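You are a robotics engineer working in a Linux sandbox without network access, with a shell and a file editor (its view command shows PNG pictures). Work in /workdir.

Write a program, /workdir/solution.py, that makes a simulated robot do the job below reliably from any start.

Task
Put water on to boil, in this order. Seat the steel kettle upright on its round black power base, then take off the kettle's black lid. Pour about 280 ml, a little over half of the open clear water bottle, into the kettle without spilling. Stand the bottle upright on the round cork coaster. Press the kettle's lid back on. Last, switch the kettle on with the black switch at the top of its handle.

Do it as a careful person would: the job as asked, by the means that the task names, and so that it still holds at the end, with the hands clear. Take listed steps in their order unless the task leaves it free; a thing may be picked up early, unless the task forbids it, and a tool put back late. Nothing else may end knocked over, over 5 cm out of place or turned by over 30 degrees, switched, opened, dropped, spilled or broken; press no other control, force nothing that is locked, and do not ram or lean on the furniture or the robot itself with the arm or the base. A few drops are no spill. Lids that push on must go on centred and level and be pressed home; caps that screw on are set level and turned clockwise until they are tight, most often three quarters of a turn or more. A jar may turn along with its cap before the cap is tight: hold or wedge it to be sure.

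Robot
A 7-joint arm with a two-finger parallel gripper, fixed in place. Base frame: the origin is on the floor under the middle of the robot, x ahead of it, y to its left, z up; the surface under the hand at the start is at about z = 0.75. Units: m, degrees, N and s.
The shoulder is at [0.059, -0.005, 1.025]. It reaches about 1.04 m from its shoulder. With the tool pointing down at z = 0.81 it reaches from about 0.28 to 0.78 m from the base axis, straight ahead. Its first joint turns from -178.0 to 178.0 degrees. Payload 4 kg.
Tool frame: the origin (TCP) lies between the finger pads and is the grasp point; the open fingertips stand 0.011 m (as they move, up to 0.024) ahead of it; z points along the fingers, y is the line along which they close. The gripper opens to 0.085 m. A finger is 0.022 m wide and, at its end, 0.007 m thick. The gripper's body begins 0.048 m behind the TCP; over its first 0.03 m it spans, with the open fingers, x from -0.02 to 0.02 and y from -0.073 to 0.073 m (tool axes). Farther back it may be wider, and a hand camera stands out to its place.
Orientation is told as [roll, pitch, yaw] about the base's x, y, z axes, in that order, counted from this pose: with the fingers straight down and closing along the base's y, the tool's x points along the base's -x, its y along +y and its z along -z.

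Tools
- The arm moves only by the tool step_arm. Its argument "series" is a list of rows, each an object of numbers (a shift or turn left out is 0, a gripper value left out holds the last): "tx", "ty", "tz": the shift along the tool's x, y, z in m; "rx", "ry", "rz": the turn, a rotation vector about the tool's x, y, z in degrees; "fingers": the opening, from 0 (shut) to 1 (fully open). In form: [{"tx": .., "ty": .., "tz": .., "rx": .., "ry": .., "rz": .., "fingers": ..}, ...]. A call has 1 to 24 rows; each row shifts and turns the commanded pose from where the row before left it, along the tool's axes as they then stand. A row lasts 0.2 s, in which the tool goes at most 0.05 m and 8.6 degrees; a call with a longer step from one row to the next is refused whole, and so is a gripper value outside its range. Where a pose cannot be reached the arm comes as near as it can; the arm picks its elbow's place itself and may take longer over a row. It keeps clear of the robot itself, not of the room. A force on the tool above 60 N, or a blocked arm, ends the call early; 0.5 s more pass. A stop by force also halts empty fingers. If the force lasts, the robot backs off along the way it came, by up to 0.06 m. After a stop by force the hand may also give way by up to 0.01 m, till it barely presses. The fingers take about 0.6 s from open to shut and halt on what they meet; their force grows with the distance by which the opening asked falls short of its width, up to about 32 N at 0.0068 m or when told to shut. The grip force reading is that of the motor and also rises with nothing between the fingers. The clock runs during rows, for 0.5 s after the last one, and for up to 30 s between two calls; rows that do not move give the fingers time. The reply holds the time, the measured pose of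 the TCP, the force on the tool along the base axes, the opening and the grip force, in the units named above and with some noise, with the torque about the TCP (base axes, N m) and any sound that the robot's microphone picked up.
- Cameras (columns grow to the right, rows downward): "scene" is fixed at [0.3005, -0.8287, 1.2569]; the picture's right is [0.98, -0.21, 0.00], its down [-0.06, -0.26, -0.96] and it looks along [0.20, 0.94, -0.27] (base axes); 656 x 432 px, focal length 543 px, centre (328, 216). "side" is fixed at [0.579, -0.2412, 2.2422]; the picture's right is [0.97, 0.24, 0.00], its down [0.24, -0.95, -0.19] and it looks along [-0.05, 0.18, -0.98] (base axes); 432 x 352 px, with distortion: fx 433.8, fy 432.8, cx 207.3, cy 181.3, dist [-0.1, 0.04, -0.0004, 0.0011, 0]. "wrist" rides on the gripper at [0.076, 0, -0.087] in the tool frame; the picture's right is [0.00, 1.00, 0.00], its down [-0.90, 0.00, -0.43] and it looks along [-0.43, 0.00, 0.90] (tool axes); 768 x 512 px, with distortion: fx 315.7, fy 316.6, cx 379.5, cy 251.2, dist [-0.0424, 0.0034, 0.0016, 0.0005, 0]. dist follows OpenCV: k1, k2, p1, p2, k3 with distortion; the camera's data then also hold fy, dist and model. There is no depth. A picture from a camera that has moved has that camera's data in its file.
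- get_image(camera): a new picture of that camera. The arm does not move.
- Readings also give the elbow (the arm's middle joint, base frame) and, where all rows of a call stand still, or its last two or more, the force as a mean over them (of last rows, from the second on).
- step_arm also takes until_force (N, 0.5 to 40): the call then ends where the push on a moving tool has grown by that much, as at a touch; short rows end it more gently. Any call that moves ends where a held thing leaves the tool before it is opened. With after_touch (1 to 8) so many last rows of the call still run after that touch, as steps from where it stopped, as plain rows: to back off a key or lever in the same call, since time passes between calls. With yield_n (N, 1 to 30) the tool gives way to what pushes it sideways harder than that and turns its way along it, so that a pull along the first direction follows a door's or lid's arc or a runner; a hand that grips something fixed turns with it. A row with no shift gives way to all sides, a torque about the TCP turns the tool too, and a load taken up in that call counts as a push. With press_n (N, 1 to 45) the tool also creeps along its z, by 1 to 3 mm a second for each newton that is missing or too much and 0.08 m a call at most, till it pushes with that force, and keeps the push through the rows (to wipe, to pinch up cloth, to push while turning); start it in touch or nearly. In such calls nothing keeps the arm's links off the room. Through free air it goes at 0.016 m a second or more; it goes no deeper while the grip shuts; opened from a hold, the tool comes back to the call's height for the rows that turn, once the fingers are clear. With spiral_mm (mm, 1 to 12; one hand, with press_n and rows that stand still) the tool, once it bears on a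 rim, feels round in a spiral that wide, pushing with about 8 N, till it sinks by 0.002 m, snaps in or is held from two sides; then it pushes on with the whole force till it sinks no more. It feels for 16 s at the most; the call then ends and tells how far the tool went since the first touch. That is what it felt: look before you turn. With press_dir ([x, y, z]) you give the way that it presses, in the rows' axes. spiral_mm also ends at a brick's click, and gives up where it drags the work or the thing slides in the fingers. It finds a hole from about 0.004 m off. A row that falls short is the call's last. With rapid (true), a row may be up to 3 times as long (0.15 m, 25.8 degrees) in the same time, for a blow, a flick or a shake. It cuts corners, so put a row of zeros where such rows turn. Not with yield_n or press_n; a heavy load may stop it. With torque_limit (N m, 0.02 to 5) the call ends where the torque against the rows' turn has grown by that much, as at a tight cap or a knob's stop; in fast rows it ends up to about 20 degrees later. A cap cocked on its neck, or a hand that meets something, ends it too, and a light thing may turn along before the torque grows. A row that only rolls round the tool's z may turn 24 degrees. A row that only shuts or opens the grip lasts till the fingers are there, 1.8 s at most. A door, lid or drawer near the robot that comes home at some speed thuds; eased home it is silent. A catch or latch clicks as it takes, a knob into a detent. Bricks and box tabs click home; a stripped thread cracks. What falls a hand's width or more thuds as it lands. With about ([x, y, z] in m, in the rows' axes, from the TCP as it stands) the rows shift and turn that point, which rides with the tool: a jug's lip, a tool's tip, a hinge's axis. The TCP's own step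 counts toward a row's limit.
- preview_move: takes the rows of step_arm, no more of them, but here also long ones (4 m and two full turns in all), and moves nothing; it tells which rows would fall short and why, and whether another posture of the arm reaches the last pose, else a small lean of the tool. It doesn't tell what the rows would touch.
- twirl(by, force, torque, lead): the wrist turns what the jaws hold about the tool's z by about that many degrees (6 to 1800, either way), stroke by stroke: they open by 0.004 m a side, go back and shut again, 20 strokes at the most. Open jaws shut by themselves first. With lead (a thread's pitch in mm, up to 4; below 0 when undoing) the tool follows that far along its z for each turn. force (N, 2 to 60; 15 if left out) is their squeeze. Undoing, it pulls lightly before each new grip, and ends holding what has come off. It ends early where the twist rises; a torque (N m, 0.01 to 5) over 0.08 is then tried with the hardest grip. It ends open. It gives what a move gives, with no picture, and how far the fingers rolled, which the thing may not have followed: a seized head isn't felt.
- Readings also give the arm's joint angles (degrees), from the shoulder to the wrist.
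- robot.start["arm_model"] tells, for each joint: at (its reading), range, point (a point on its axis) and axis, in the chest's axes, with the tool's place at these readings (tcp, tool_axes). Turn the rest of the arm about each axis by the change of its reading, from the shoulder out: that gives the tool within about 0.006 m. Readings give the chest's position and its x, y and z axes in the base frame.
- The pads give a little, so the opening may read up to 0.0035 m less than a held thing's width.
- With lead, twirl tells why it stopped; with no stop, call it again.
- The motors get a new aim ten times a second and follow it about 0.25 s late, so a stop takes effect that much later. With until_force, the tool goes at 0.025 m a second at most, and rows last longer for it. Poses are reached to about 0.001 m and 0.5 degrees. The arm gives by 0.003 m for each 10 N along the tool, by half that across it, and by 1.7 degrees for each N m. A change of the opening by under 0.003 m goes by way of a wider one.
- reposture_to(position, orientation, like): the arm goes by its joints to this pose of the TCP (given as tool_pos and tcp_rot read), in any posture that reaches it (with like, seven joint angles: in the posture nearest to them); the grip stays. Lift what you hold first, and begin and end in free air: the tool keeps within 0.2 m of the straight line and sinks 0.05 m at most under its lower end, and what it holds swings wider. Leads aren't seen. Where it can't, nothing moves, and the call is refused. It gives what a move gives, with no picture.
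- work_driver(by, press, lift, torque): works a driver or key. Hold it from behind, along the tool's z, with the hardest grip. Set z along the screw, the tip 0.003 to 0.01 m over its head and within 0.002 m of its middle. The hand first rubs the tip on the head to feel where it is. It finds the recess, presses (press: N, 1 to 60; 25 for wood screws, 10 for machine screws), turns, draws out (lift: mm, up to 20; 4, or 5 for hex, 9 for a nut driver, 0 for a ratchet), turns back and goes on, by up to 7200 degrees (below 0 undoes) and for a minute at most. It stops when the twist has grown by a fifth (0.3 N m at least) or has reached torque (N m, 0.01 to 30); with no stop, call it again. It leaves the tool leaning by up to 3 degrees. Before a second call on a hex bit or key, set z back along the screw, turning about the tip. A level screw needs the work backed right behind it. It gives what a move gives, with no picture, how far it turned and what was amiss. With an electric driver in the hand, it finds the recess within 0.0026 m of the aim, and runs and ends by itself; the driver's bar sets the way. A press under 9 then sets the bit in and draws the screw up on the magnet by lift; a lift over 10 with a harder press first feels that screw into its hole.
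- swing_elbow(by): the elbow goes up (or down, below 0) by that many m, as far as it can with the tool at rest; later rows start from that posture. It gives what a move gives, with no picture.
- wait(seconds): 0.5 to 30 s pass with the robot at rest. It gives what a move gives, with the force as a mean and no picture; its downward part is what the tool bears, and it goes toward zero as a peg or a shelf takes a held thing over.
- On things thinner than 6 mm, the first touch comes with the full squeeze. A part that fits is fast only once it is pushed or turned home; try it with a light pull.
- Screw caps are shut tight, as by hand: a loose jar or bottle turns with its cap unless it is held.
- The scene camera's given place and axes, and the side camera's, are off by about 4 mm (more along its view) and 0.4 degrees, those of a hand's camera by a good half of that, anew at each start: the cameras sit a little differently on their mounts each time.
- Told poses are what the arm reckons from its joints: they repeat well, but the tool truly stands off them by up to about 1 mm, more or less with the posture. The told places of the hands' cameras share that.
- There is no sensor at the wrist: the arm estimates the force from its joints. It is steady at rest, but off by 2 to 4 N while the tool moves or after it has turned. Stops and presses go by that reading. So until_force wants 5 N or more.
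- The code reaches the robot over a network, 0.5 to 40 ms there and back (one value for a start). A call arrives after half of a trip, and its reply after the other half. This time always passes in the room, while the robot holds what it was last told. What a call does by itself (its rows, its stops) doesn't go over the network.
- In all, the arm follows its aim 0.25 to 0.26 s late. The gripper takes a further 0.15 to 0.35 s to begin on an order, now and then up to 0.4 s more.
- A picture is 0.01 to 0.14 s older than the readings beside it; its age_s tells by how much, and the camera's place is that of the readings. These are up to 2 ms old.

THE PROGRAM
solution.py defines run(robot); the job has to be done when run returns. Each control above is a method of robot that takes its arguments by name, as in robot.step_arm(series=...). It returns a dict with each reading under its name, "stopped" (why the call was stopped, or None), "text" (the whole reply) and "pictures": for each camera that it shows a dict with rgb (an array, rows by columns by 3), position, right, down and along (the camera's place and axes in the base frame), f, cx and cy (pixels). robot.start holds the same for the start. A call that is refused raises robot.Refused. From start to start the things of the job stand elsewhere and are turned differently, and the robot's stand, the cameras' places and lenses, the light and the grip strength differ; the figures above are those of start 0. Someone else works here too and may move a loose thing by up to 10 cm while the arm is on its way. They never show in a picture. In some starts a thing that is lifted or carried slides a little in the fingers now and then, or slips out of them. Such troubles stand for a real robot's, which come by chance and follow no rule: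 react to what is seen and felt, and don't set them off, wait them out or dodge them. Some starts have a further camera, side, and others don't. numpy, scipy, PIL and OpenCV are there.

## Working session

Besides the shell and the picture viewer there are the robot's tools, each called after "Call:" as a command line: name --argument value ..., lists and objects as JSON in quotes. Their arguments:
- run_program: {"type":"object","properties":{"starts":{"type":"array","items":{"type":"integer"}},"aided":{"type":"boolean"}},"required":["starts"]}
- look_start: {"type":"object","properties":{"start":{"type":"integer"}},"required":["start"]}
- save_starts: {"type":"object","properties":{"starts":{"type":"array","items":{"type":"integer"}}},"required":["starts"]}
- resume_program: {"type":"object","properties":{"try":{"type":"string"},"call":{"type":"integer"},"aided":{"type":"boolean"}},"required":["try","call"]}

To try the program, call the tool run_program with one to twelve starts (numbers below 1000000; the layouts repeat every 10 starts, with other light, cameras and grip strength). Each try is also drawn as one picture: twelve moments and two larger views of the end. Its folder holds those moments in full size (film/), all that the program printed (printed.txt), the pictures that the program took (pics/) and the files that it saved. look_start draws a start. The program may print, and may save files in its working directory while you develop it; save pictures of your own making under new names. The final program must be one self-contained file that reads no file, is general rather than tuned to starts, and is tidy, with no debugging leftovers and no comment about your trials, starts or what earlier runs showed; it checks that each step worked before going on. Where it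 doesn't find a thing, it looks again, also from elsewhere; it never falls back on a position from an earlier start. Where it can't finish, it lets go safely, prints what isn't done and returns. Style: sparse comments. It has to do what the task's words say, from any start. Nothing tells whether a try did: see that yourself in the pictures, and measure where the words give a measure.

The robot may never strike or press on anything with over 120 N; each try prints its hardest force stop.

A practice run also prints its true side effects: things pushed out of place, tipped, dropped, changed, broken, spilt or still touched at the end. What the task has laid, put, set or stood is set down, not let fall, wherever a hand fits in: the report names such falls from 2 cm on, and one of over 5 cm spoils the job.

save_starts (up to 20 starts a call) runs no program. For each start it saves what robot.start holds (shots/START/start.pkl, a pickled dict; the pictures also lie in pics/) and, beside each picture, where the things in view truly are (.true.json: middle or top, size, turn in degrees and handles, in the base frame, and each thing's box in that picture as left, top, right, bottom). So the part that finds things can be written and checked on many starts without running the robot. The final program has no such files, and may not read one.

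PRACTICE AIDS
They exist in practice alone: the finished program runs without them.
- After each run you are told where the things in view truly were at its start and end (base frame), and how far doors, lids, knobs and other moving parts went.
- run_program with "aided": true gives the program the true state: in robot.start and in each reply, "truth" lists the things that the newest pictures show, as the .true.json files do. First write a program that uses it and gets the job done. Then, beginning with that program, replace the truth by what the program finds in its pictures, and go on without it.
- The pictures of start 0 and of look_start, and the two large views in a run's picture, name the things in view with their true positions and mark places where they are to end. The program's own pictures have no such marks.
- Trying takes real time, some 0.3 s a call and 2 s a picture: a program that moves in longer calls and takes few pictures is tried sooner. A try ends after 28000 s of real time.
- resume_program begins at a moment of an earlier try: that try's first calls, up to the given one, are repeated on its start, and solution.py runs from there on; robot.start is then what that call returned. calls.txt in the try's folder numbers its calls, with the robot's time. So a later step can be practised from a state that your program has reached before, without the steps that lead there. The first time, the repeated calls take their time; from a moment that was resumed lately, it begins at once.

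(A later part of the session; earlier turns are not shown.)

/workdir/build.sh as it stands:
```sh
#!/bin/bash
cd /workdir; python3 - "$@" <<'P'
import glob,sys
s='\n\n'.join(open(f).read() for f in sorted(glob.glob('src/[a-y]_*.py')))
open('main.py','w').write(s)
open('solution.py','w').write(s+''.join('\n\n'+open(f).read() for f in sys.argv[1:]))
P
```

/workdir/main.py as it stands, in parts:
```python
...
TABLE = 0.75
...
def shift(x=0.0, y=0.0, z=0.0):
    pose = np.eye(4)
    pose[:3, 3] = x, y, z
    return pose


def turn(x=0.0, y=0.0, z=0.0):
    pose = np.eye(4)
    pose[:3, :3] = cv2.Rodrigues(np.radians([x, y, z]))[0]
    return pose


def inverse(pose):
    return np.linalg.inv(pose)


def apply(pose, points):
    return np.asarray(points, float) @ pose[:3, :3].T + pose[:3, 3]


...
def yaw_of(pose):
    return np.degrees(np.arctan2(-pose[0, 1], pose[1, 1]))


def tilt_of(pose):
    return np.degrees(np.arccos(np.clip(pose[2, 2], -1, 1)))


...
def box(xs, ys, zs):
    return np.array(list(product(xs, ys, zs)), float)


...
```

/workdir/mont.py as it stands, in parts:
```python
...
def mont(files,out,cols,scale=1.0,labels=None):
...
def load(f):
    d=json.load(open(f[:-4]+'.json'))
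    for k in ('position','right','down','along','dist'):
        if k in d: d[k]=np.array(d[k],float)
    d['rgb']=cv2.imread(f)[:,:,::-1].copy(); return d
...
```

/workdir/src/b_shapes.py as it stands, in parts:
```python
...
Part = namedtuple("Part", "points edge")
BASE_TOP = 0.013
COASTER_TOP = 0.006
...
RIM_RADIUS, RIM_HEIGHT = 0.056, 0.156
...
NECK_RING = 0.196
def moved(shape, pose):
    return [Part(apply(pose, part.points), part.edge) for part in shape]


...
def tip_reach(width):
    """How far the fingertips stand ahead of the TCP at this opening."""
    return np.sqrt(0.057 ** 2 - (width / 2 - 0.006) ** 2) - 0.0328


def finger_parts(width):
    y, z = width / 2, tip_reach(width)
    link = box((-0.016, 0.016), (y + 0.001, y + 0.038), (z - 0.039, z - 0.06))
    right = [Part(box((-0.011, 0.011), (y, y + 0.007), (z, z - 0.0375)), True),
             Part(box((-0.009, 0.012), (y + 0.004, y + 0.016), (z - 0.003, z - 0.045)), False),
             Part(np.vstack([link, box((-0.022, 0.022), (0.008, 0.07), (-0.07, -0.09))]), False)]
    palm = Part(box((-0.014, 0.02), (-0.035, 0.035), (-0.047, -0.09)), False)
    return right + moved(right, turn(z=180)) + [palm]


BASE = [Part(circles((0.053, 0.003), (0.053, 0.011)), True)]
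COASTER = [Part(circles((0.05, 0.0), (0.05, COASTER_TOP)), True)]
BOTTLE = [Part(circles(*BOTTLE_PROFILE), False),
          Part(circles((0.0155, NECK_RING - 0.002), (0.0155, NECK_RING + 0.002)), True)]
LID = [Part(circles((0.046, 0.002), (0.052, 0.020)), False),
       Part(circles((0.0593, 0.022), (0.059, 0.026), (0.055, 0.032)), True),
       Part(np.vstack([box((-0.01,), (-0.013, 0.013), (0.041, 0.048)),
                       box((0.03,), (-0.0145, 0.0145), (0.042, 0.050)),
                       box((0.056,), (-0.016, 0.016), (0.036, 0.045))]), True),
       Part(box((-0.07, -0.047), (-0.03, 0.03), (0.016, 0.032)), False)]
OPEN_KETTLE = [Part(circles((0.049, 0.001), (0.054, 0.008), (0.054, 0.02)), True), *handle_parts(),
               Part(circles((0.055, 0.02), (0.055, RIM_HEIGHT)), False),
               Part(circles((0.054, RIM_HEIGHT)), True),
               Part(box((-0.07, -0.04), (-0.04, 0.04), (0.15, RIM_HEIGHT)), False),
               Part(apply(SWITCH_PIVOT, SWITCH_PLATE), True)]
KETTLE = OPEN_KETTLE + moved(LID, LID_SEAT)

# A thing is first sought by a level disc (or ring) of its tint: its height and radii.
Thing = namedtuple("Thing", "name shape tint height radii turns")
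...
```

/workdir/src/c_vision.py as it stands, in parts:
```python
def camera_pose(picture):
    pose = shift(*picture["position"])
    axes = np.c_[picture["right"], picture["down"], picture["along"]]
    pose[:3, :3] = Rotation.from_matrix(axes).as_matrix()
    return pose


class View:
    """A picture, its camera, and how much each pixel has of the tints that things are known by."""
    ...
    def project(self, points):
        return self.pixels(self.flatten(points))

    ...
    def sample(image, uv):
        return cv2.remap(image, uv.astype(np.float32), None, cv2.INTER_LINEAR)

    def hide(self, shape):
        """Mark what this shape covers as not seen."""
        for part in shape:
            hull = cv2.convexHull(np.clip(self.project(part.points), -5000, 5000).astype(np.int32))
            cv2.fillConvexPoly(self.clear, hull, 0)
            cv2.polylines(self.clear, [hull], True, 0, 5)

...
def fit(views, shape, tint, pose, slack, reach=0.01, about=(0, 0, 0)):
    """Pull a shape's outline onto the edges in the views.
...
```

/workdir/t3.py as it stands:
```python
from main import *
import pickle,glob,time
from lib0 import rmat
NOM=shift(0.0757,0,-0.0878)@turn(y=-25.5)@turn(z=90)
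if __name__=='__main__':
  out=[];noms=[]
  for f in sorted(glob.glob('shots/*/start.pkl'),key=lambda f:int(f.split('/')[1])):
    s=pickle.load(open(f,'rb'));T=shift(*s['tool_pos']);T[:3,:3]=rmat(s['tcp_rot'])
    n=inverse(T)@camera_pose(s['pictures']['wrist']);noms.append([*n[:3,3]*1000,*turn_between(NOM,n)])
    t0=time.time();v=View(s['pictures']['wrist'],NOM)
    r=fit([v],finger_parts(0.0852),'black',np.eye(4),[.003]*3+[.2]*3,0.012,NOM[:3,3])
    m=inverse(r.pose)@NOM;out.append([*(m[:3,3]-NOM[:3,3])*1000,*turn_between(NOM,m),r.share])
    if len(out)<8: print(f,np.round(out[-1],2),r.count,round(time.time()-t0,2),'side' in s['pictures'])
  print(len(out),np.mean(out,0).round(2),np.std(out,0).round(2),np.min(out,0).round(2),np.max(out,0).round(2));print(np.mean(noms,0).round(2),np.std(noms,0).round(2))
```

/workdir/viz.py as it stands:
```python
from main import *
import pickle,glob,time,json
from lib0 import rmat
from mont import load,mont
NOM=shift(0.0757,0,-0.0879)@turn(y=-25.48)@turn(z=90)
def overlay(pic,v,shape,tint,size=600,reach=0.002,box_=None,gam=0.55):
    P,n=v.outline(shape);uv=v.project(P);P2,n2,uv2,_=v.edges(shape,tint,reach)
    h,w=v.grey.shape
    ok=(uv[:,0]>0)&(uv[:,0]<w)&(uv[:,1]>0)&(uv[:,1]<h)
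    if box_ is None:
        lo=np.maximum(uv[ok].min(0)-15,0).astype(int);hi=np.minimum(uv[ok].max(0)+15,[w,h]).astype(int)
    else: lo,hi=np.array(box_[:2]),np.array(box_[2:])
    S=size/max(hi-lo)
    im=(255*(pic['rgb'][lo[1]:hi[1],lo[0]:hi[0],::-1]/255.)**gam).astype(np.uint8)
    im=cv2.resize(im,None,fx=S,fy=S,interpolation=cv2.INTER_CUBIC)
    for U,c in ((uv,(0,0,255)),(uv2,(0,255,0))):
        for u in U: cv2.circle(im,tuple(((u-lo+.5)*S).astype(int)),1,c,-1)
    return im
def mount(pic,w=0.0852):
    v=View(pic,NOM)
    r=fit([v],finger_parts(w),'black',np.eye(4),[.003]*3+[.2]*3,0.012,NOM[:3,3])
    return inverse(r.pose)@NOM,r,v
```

View /workdir/v/a.png

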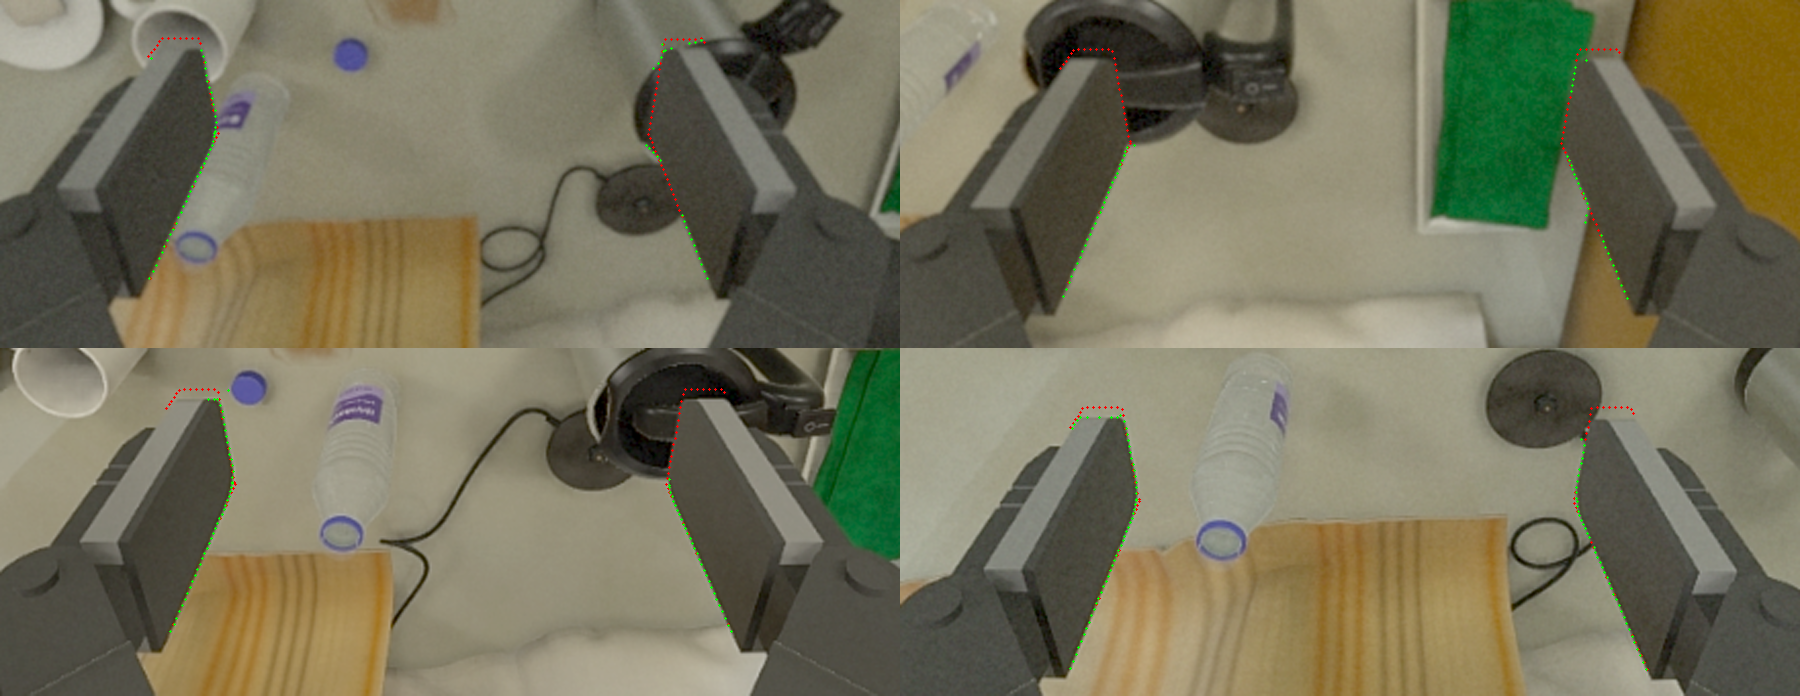

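```bash
cd /workdir; python3 - <<'E'
s=open('src/b_shapes.py').read()
a=s.index('def finger_parts');b=s.index('BASE = [')
s=s[:a]+'''def pad_faces(width):
    z = tip_reach(width)
    ends = [(0.011, z - 0.0375), (0.011, z - 0.003), (0.0101, z - 0.0009), (0.008, z)]
    face = [Part(np.array([(side * x, width / 2, depth) for x, depth in ends for side in (-1, 1)]), True)]
    return face + moved(face, turn(z=180))


def gripper_parts(width):
    y, z = width / 2, tip_reach(width)
    link = box((-0.016, 0.016), (y + 0.001, y + 0.038), (z - 0.039, z - 0.06))
    finger = [Part(box((-0.011, 0.011), (y, y + 0.013), (z, z - 0.045)), False),
              Part(np.vstack([link, box((-0.022, 0.022), (0.008, 0.07), (-0.07, -0.09))]), False)]
    palm = Part(box((-0.014, 0.02), (-0.035, 0.035), (-0.047, -0.09)), False)
    return finger + moved(finger, turn(z=180)) + [palm]


def stripes(*lines):
    """Spots that tell a thing's turn, from lines (start, end, weight); bright ones weigh above 0."""
    points = np.vstack([np.linspace(start, end, 8) for start, end, _ in lines])
    weights = np.repeat([weight for *_, weight in lines], 8)
    return np.vstack([points, points * [1, -1, 1]]), np.tile(weights, 2)


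'''+s[b:s.index('# A thing is first')]+'''HANDLE_STRIPES = stripes(((0.068, 0.004, 0.17), (0.1, 0.004, 0.17), -1),
                         ((0.068, 0.013, 0.165), (0.097, 0.013, 0.165), -1),
                         ((0.098, 0.004, 0.14), (0.092, 0.004, 0.06), -1),
                         ((0.072, 0.026, 0.17), (0.1, 0.026, 0.17), 1))
LID_STRIPES = stripes(((-0.025, 0.009, 0.045), (0.04, 0.011, 0.048), 1),
                      ((-0.03, 0.018, 0.04), (0.035, 0.02, 0.04), -1),
                      ((-0.057, 0.0, 0.026), (-0.056, 0.013, 0.026), 0.5))

# A thing is first sought by a level disc or ring of its tint, of this height and these radii.
Thing = namedtuple("Thing", "name shape tint height radii stripes")
THE_BASE = Thing("base", BASE, "black", BASE_TOP, (0.0, 0.053), None)
THE_COASTER = Thing("coaster", COASTER, "cork", COASTER_TOP, (0.0, 0.05), None)
THE_BOTTLE = Thing("bottle", BOTTLE, "blue", NECK_RING, (0.012, 0.0165), None)
THE_LID = Thing("lid", LID, "black", 0.026, (0.0, 0.059), LID_STRIPES)
THE_KETTLE = Thing("kettle", KETTLE, "black", 0.162, (0.0, 0.059), HANDLE_STRIPES)
THE_OPEN_KETTLE = Thing("kettle", OPEN_KETTLE, "black", RIM_HEIGHT, (0.0, 0.054), HANDLE_STRIPES)
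'''
open('src/b_shapes.py','w').write(s)
E
cat >> src/c_vision.py <<'E'


# The values of a tint at which a pixel begins to count for it, and counts fully.
TINT_RANGE = {"black": (0.35, 0.6), "cork": (0.2, 0.5), "blue": (0.12, 0.35)}
WORKSPACE = ((0.1, 1.05), (-0.7, 0.7))


def plane_grid(bounds, cell, z):
    x, y = np.meshgrid(*(np.arange(low, high, cell) for low, high in bounds), indexing="ij")
    return np.stack([x, y, np.full_like(x, z)], -1)


def disc_scores(views, thing, grid, cell):
    """For each place: how much more of the tint the thing's disc has there than its surroundings."""
    inner, outer = thing.radii
    size = int((outer + 0.014) / cell)
    radius = cell * np.hypot(*np.mgrid[-size:size + 1, -size:size + 1])
    disc = (radius >= inner) & (radius <= outer)
    around = ((radius > outer + 0.003) & (radius < outer + 0.014)) | (radius < inner - 0.003)
    tinted, seen = np.zeros((2, *grid.shape[:2]))
    for view in views:
        uv = view.project(grid)
        clear = view.sample(view.clear, uv)
        tinted += clear * np.interp(view.sample(view.tints[thing.tint], uv), TINT_RANGE[thing.tint], (0, 1))
        seen += clear

    def share(area, doubt):
        kernel = area / area.sum()
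        return (cv2.filter2D(tinted, -1, kernel) + 0.05 * doubt) / (cv2.filter2D(seen, -1, kernel) + 0.05)

    return share(disc, 0) - share(around, 1)


def best_turn(views, pose, marks):
    points, weights = marks
    yaws = np.arange(-180, 180, 1.5)
    places = np.array([apply(pose @ turn(z=yaw), points) for yaw in yaws])
    score = np.zeros(len(yaws))
    for view in views:
        uv = view.project(places)
        clear = view.sample(view.clear, uv)
        light = np.log(np.clip(view.sample(view.grey, uv), 0.03, 0.8) + 0.1)
        score += (clear * (light - (clear * light).sum() / (clear.sum() + 1e-6))) @ weights
    return pose @ turn(z=yaws[ndimage.gaussian_filter1d(score, 2, mode="wrap").argmax()])


def seek(views, thing, floor=TABLE, near=None, within=0.16):
    """The best fit of a thing standing at height floor, or None if nothing looks like it."""
    cell = 0.002
    bounds = WORKSPACE if near is None else [(c - within, c + within) for c in near[:2, 3]]
    grid = plane_grid(bounds, cell, floor + thing.height)
    scores = disc_scores(views, thing, grid, cell)
    best, best_mark = None, 0.0
    for _ in range(3):
        index = np.unravel_index(scores.argmax(), scores.shape)
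        score = scores[index]
        if score < max(0.25, best_mark):
            break
        scores[np.linalg.norm(grid - grid[index], axis=2) < 0.04] = -1
        pose = shift(*grid[index][:2], floor)
        if thing.stripes:
            pose = best_turn(views, pose, thing.stripes)
        found = fit(views, thing.shape, thing.tint, pose, (0.01, 0.01, 0, 0, 0, 3 if thing.stripes else 0), 0.007)
        if found.share > 0.45 and found.count > 15 and score * found.share > best_mark:
            best, best_mark = found, score * found.share
    return best
E
./build.sh; sed -i 's/finger_parts/pad_faces/' viz.py t3.py; python3 t3.py | tail -2
cat > t4.py <<'E'
from viz import *
d='runs/003_start4/pics/'
M=mount(load(d+'003_wrist.png'))[0];print((M[:3,3]-NOM[:3,3]).round(4))
def V(f,w=0.0852):
    p=load(f);T=camera_pose(p)@inverse(NOM);v=View(p,T@M);v.hide(moved(gripper_parts(w),T));return p,v
def show(n,r): print(n,None if r is None else (r.pose[:3,3].round(4),round(yaw_of(r.pose),1),round(tilt_of(r.pose),1),round(r.share,2),r.count))
if __name__=='__main__':
  o=[]
  for f in [d+'003_wrist.png',d+'007_wrist.png',d+'013_wrist.png',d+'019_wrist.png','runs/002_start4/pics/002_wrist.png','runs/002_start4/pics/023_wrist.png']:
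    p,v=V(f);print(f,(mount(p)[0][:3,3]-NOM[:3,3]).round(4))
    for th in (THE_KETTLE,THE_BASE,THE_BOTTLE,THE_COASTER):
        r=seek([v],th)
        if r: show(th.name,r)
    if '023' not in f: o.append(overlay(p,v,moved(KETTLE,shift(.642,.217,.75)@turn(z=85)),'black',reach=0.004))
  p,v=V('runs/010_start4/pics/280_wrist.png');r=seek([v],THE_OPEN_KETTLE,0.763);show('open',r);o.append(overlay(p,v,moved(OPEN_KETTLE,shift(.6674,-.0037,.763)@turn(z=128)),'black',reach=0.005))
  mont(o,'v/a.png',3)
E
python3 t4.py
```

```text
40 [-2.53  0.25  2.14  0.03 -0.02 -0.02  0.75] [1.58 1.4  2.27 0.02 0.05 0.04 0.11] [-5.64 -2.27 -2.99 -0.01 -0.15 -0.08  0.39] [0.33 4.24 8.26 0.06 0.07 0.08 0.88]
[ 7.563e+01  1.000e-02 -8.790e+01  2.000e-02  0.000e+00  1.000e-02] [0.44 0.49 0.18 0.06 0.06 0.06]
[-0.0006 -0.0011  0.0028]
runs/003_start4/pics/003_wrist.png [-0.0006 -0.0011  0.0028]
kettle (array([0.6471, 0.2186, 0.75  ]), np.float64(85.3), np.float64(0.0), np.float64(0.59), 90)
base (array([ 0.6727, -0.0151,  0.75  ]), np.float64(-0.0), np.float64(0.0), np.float64(0.95), 58)
bottle (array([ 0.65  , -0.2722,  0.75  ]), np.float64(-0.0), np.float64(0.0), np.float64(1.0), 28)
coaster (array([ 0.3022, -0.0769,  0.75  ]), np.float64(-0.0), np.float64(0.0), np.float64(1.0), 27)
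runs/003_start4/pics/007_wrist.png [-0.0006 -0.0012  0.0029]
kettle (array([0.6468, 0.2183, 0.75  ]), np.float64(87.3), np.float64(0.0), np.float64(0.5), 119)
base (array([ 0.6717, -0.0149,  0.75  ]), np.float64(-0.0), np.float64(0.0), np.float64(0.91), 41)
runs/003_start4/pics/013_wrist.png [-0.0005 -0.0012  0.0028]Traceback (most recent call last):
  File "/workdir/t4.py", line 12, in <module>
    r=seek([v],th)
  File "/workdir/main.py", line 406, in seek
    found = fit(views, thing.shape, thing.tint, pose, (0.01, 0.01, 0, 0, 0, 3 if thing.stripes else 0), 0.007)
  File "/workdir/main.py", line 322, in fit
    found = [view.edges(moved(shape, now), tint, reach * scale) for view in views]
             ~~~~~~~~~~^^^^^^^^^^^^^^^^^^^^^^^^^^^^^^^^^^^^^^^^
  File "/workdir/main.py", line 282, in edges
    points, normals = self.outline(shape)
                      ~~~~~~~~~~~~^^^^^^^
  File "/workdir/main.py", line 268, in outline
    share = 1 - (run[side] - at) / lengths[side]
                 ~~~^^^^^^
IndexError: index 52 is out of bounds for axis 0 with size 52
```

View /workdir/v/a.png

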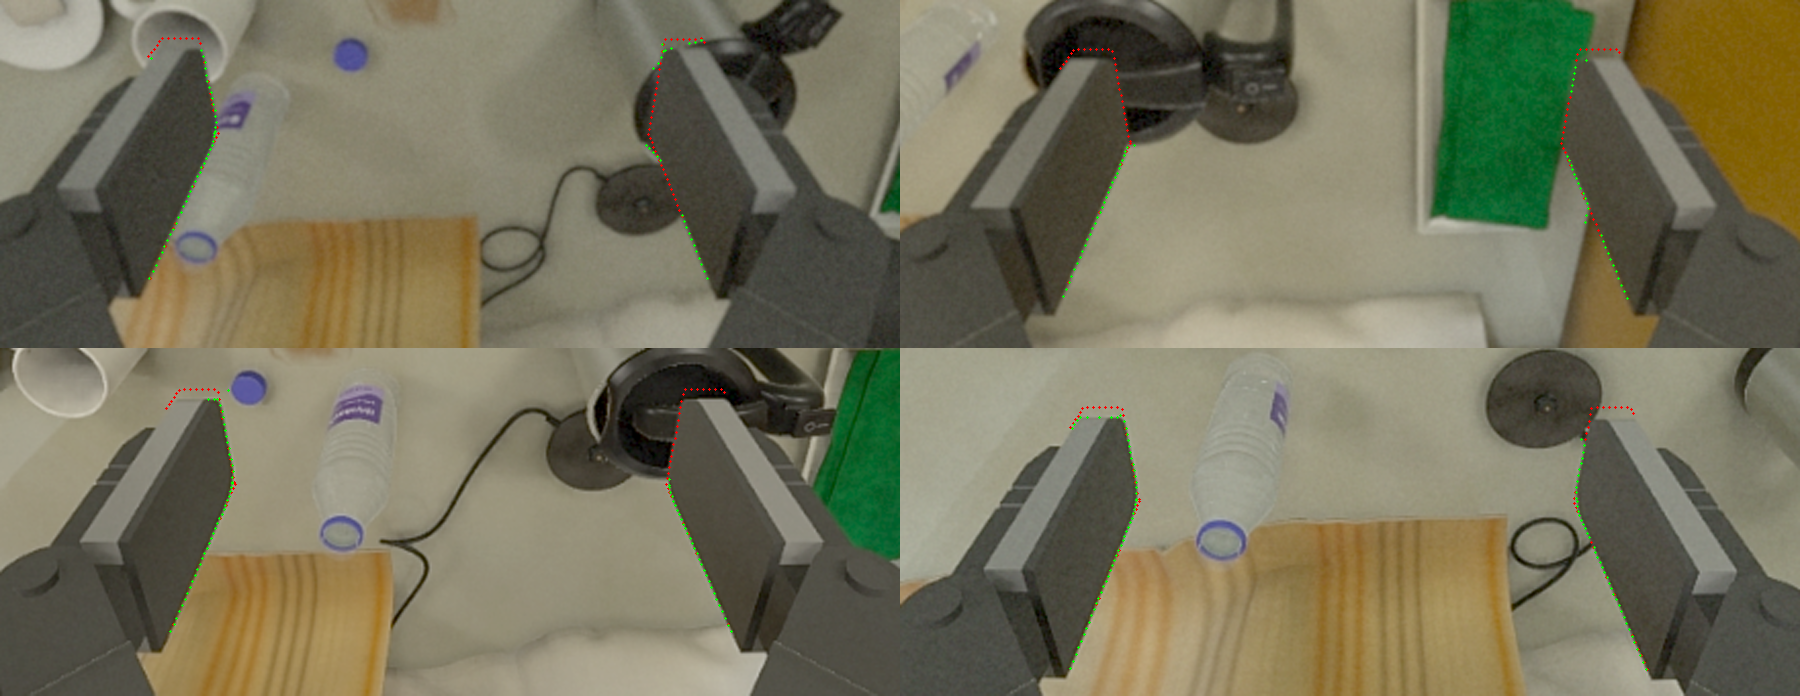

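```bash
cd /workdir && ls && cat build.sh && cat src/a_geom.py && cat src/b_shapes.py
```

```text
build.sh
lib0.py
main.py
mont.py
pics
runs
shots
solution.py
src
start0
t1.py
t2.py
t3.py
t4.py
v
viz.py
#!/bin/bash
cd /workdir; python3 - "$@" <<'P'
import glob,sys
s='\n\n'.join(open(f).read() for f in sorted(glob.glob('src/[a-y]_*.py')))
open('main.py','w').write(s)
open('solution.py','w').write(s+''.join('\n\n'+open(f).read() for f in sys.argv[1:]))
P
"""Put water on to boil: seat the kettle, open it, pour, close it and switch it on."""
from collections import namedtuple
from itertools import product

import cv2
import numpy as np
from scipy import ndimage
from scipy.spatial.transform import Rotation

TABLE = 0.75
UP = np.array([0.0, 0.0, 1.0])


class Setback(Exception):
    """A step did not work out."""


# Poses are 4 x 4 matrices; lengths are in m and angles in degrees.

def shift(x=0.0, y=0.0, z=0.0):
    pose = np.eye(4)
    pose[:3, 3] = x, y, z
    return pose


def turn(x=0.0, y=0.0, z=0.0):
    pose = np.eye(4)
    pose[:3, :3] = cv2.Rodrigues(np.radians([x, y, z]))[0]
    return pose


def inverse(pose):
    return np.linalg.inv(pose)


def apply(pose, points):
    return np.asarray(points, float) @ pose[:3, :3].T + pose[:3, 3]


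def wrap(angle):
    return (angle + 180) % 360 - 180


def yaw_of(pose):
    return np.degrees(np.arctan2(-pose[0, 1], pose[1, 1]))


def tilt_of(pose):
    return np.degrees(np.arccos(np.clip(pose[2, 2], -1, 1)))


def bearing(pose):
    return np.degrees(np.arctan2(pose[1, 3], pose[0, 3]))


def apart(a, b):
    return np.linalg.norm(a[:2, 3] - b[:2, 3])


def turn_between(a, b):
    return Rotation.from_matrix(a[:3, :3].T @ b[:3, :3]).as_rotvec(degrees=True)


def level(pose, yaw=None, z=None):
    """An upright pose at the same place."""
    x, y, height = pose[:3, 3]
    return shift(x, y, height if z is None else z) @ turn(z=yaw_of(pose) if yaw is None else yaw)


def hand(heading, lean):
    """The tool leaning from straight down toward a heading, with its camera on top."""
    return turn(z=heading) @ turn(y=-lean) @ turn(x=180)


def densify(poses, step, angle):
    """The poses after the first, with so many between them that no move is longer than given."""
    out = []
    for a, b in zip(poses, poses[1:]):
        move, spin = b[:3, 3] - a[:3, 3], turn_between(a, b)
        count = max(1, int(np.ceil(max(np.linalg.norm(move) / step, np.linalg.norm(spin) / angle))))
        out += [shift(*move * i / count) @ a @ turn(*spin * i / count) for i in range(1, count + 1)]
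    return out


def circles(*sections, count=48):
    """Points on level circles round the z axis, each given as (radius, z)."""
    a = np.linspace(0, 2 * np.pi, count, endpoint=False)
    return np.vstack([np.c_[r * np.cos(a), r * np.sin(a), np.full(count, z)] for r, z in sections])


def box(xs, ys, zs):
    return np.array(list(product(xs, ys, zs)), float)
# A shape is a list of convex parts. The outline of a part with edge=True is looked for in
# pictures; any other part only hides those listed before it.
Part = namedtuple("Part", "points edge")

BASE_TOP = 0.013
COASTER_TOP = 0.006

# Kettle and lid: z is the axis and x points to the handle.
RIM_RADIUS, RIM_HEIGHT = 0.056, 0.156
LID_SEAT = shift(z=0.136)
LID_BAR = 0.050
SWITCH_PIVOT = shift(0.077, 0, 0.179)
SWITCH_PLATE = box((-0.0005, 0.0285), (-0.011, 0.011), (0.0, 0.003))
SWITCH_THROW = 14
# Cross-sections of the handle: outer x and z, inner x and z, half width.
HANDLE = [(0.056, 0.160, 0.060, 0.146, 0.016), (0.070, 0.173, 0.072, 0.156, 0.0175),
          (0.088, 0.175, 0.083, 0.158, 0.0175), (0.101, 0.166, 0.088, 0.154, 0.017),
          (0.106, 0.145, 0.090, 0.140, 0.016), (0.104, 0.105, 0.089, 0.105, 0.013),
          (0.100, 0.060, 0.085, 0.066, 0.012), (0.088, 0.034, 0.078, 0.046, 0.012),
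          (0.056, 0.021, 0.056, 0.037, 0.012)]

BOTTLE_PROFILE = [(0.023, 0.0), (0.0295, 0.008), (0.0295, 0.154), (0.0125, 0.192), (0.0125, 0.209)]
BOTTLE_LIP = BOTTLE_PROFILE[-1]
NECK_RING = 0.196


def moved(shape, pose):
    return [Part(apply(pose, part.points), part.edge) for part in shape]


def handle_parts():
    a = np.linspace(0, 2 * np.pi, 16, endpoint=False)
    c, s = (np.sign(v) * np.abs(v) ** 0.7 for v in (np.cos(a), np.sin(a)))
    rings = [np.c_[(xo + xi + (xo - xi) * c) / 2, w * s, (zo + zi + (zo - zi) * c) / 2]
             for xo, zo, xi, zi, w in HANDLE]
    return [Part(np.vstack(pair), True) for pair in zip(rings, rings[1:])]


def tip_reach(width):
    """How far the fingertips stand ahead of the TCP at this opening."""
    return np.sqrt(0.057 ** 2 - (width / 2 - 0.006) ** 2) - 0.0328


def pad_faces(width):
    z = tip_reach(width)
    ends = [(0.011, z - 0.0375), (0.011, z - 0.003), (0.0101, z - 0.0009), (0.008, z)]
    face = [Part(np.array([(side * x, width / 2, depth) for x, depth in ends for side in (-1, 1)]), True)]
    return face + moved(face, turn(z=180))


def gripper_parts(width):
    y, z = width / 2, tip_reach(width)
    link = box((-0.016, 0.016), (y + 0.001, y + 0.038), (z - 0.039, z - 0.06))
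    finger = [Part(box((-0.011, 0.011), (y, y + 0.013), (z, z - 0.045)), False),
              Part(np.vstack([link, box((-0.022, 0.022), (0.008, 0.07), (-0.07, -0.09))]), False)]
    palm = Part(box((-0.014, 0.02), (-0.035, 0.035), (-0.047, -0.09)), False)
    return finger + moved(finger, turn(z=180)) + [palm]


def stripes(*lines):
    """Spots that tell a thing's turn, from lines (start, end, weight); bright ones weigh above 0."""
    points = np.vstack([np.linspace(start, end, 8) for start, end, _ in lines])
    weights = np.repeat([weight for *_, weight in lines], 8)
    return np.vstack([points, points * [1, -1, 1]]), np.tile(weights, 2)


BASE = [Part(circles((0.053, 0.003), (0.053, 0.011)), True)]
COASTER = [Part(circles((0.05, 0.0), (0.05, COASTER_TOP)), True)]
BOTTLE = [Part(circles(*BOTTLE_PROFILE), False),
          Part(circles((0.0155, NECK_RING - 0.002), (0.0155, NECK_RING + 0.002)), True)]
LID = [Part(circles((0.046, 0.002), (0.052, 0.020)), False),
       Part(circles((0.0593, 0.022), (0.059, 0.026), (0.055, 0.032)), True),
       Part(np.vstack([box((-0.01,), (-0.013, 0.013), (0.041, 0.048)),
                       box((0.03,), (-0.0145, 0.0145), (0.042, 0.050)),
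                       box((0.056,), (-0.016, 0.016), (0.036, 0.045))]), True),
       Part(box((-0.07, -0.047), (-0.03, 0.03), (0.016, 0.032)), False)]
OPEN_KETTLE = [Part(circles((0.049, 0.001), (0.054, 0.008), (0.054, 0.02)), True), *handle_parts(),
               Part(circles((0.055, 0.02), (0.055, RIM_HEIGHT)), False),
               Part(circles((0.054, RIM_HEIGHT)), True),
               Part(box((-0.07, -0.04), (-0.04, 0.04), (0.15, RIM_HEIGHT)), False),
               Part(apply(SWITCH_PIVOT, SWITCH_PLATE), True)]
KETTLE = OPEN_KETTLE + moved(LID, LID_SEAT)

HANDLE_STRIPES = stripes(((0.068, 0.004, 0.17), (0.1, 0.004, 0.17), -1),
                         ((0.068, 0.013, 0.165), (0.097, 0.013, 0.165), -1),
                         ((0.098, 0.004, 0.14), (0.092, 0.004, 0.06), -1),
                         ((0.072, 0.026, 0.17), (0.1, 0.026, 0.17), 1))
LID_STRIPES = stripes(((-0.025, 0.009, 0.045), (0.04, 0.011, 0.048), 1),
                      ((-0.03, 0.018, 0.04), (0.035, 0.02, 0.04), -1),
                      ((-0.057, 0.0, 0.026), (-0.056, 0.013, 0.026), 0.5))

# A thing is first sought by a level disc or ring of its tint, of this height and these radii.
Thing = namedtuple("Thing", "name shape tint height radii stripes")
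THE_BASE = Thing("base", BASE, "black", BASE_TOP, (0.0, 0.053), None)
THE_COASTER = Thing("coaster", COASTER, "cork", COASTER_TOP, (0.0, 0.05), None)
THE_BOTTLE = Thing("bottle", BOTTLE, "blue", NECK_RING, (0.012, 0.0165), None)
THE_LID = Thing("lid", LID, "black", 0.026, (0.0, 0.059), LID_STRIPES)
THE_KETTLE = Thing("kettle", KETTLE, "black", 0.162, (0.0, 0.059), HANDLE_STRIPES)
THE_OPEN_KETTLE = Thing("kettle", OPEN_KETTLE, "black", RIM_HEIGHT, (0.0, 0.054), HANDLE_STRIPES)
```

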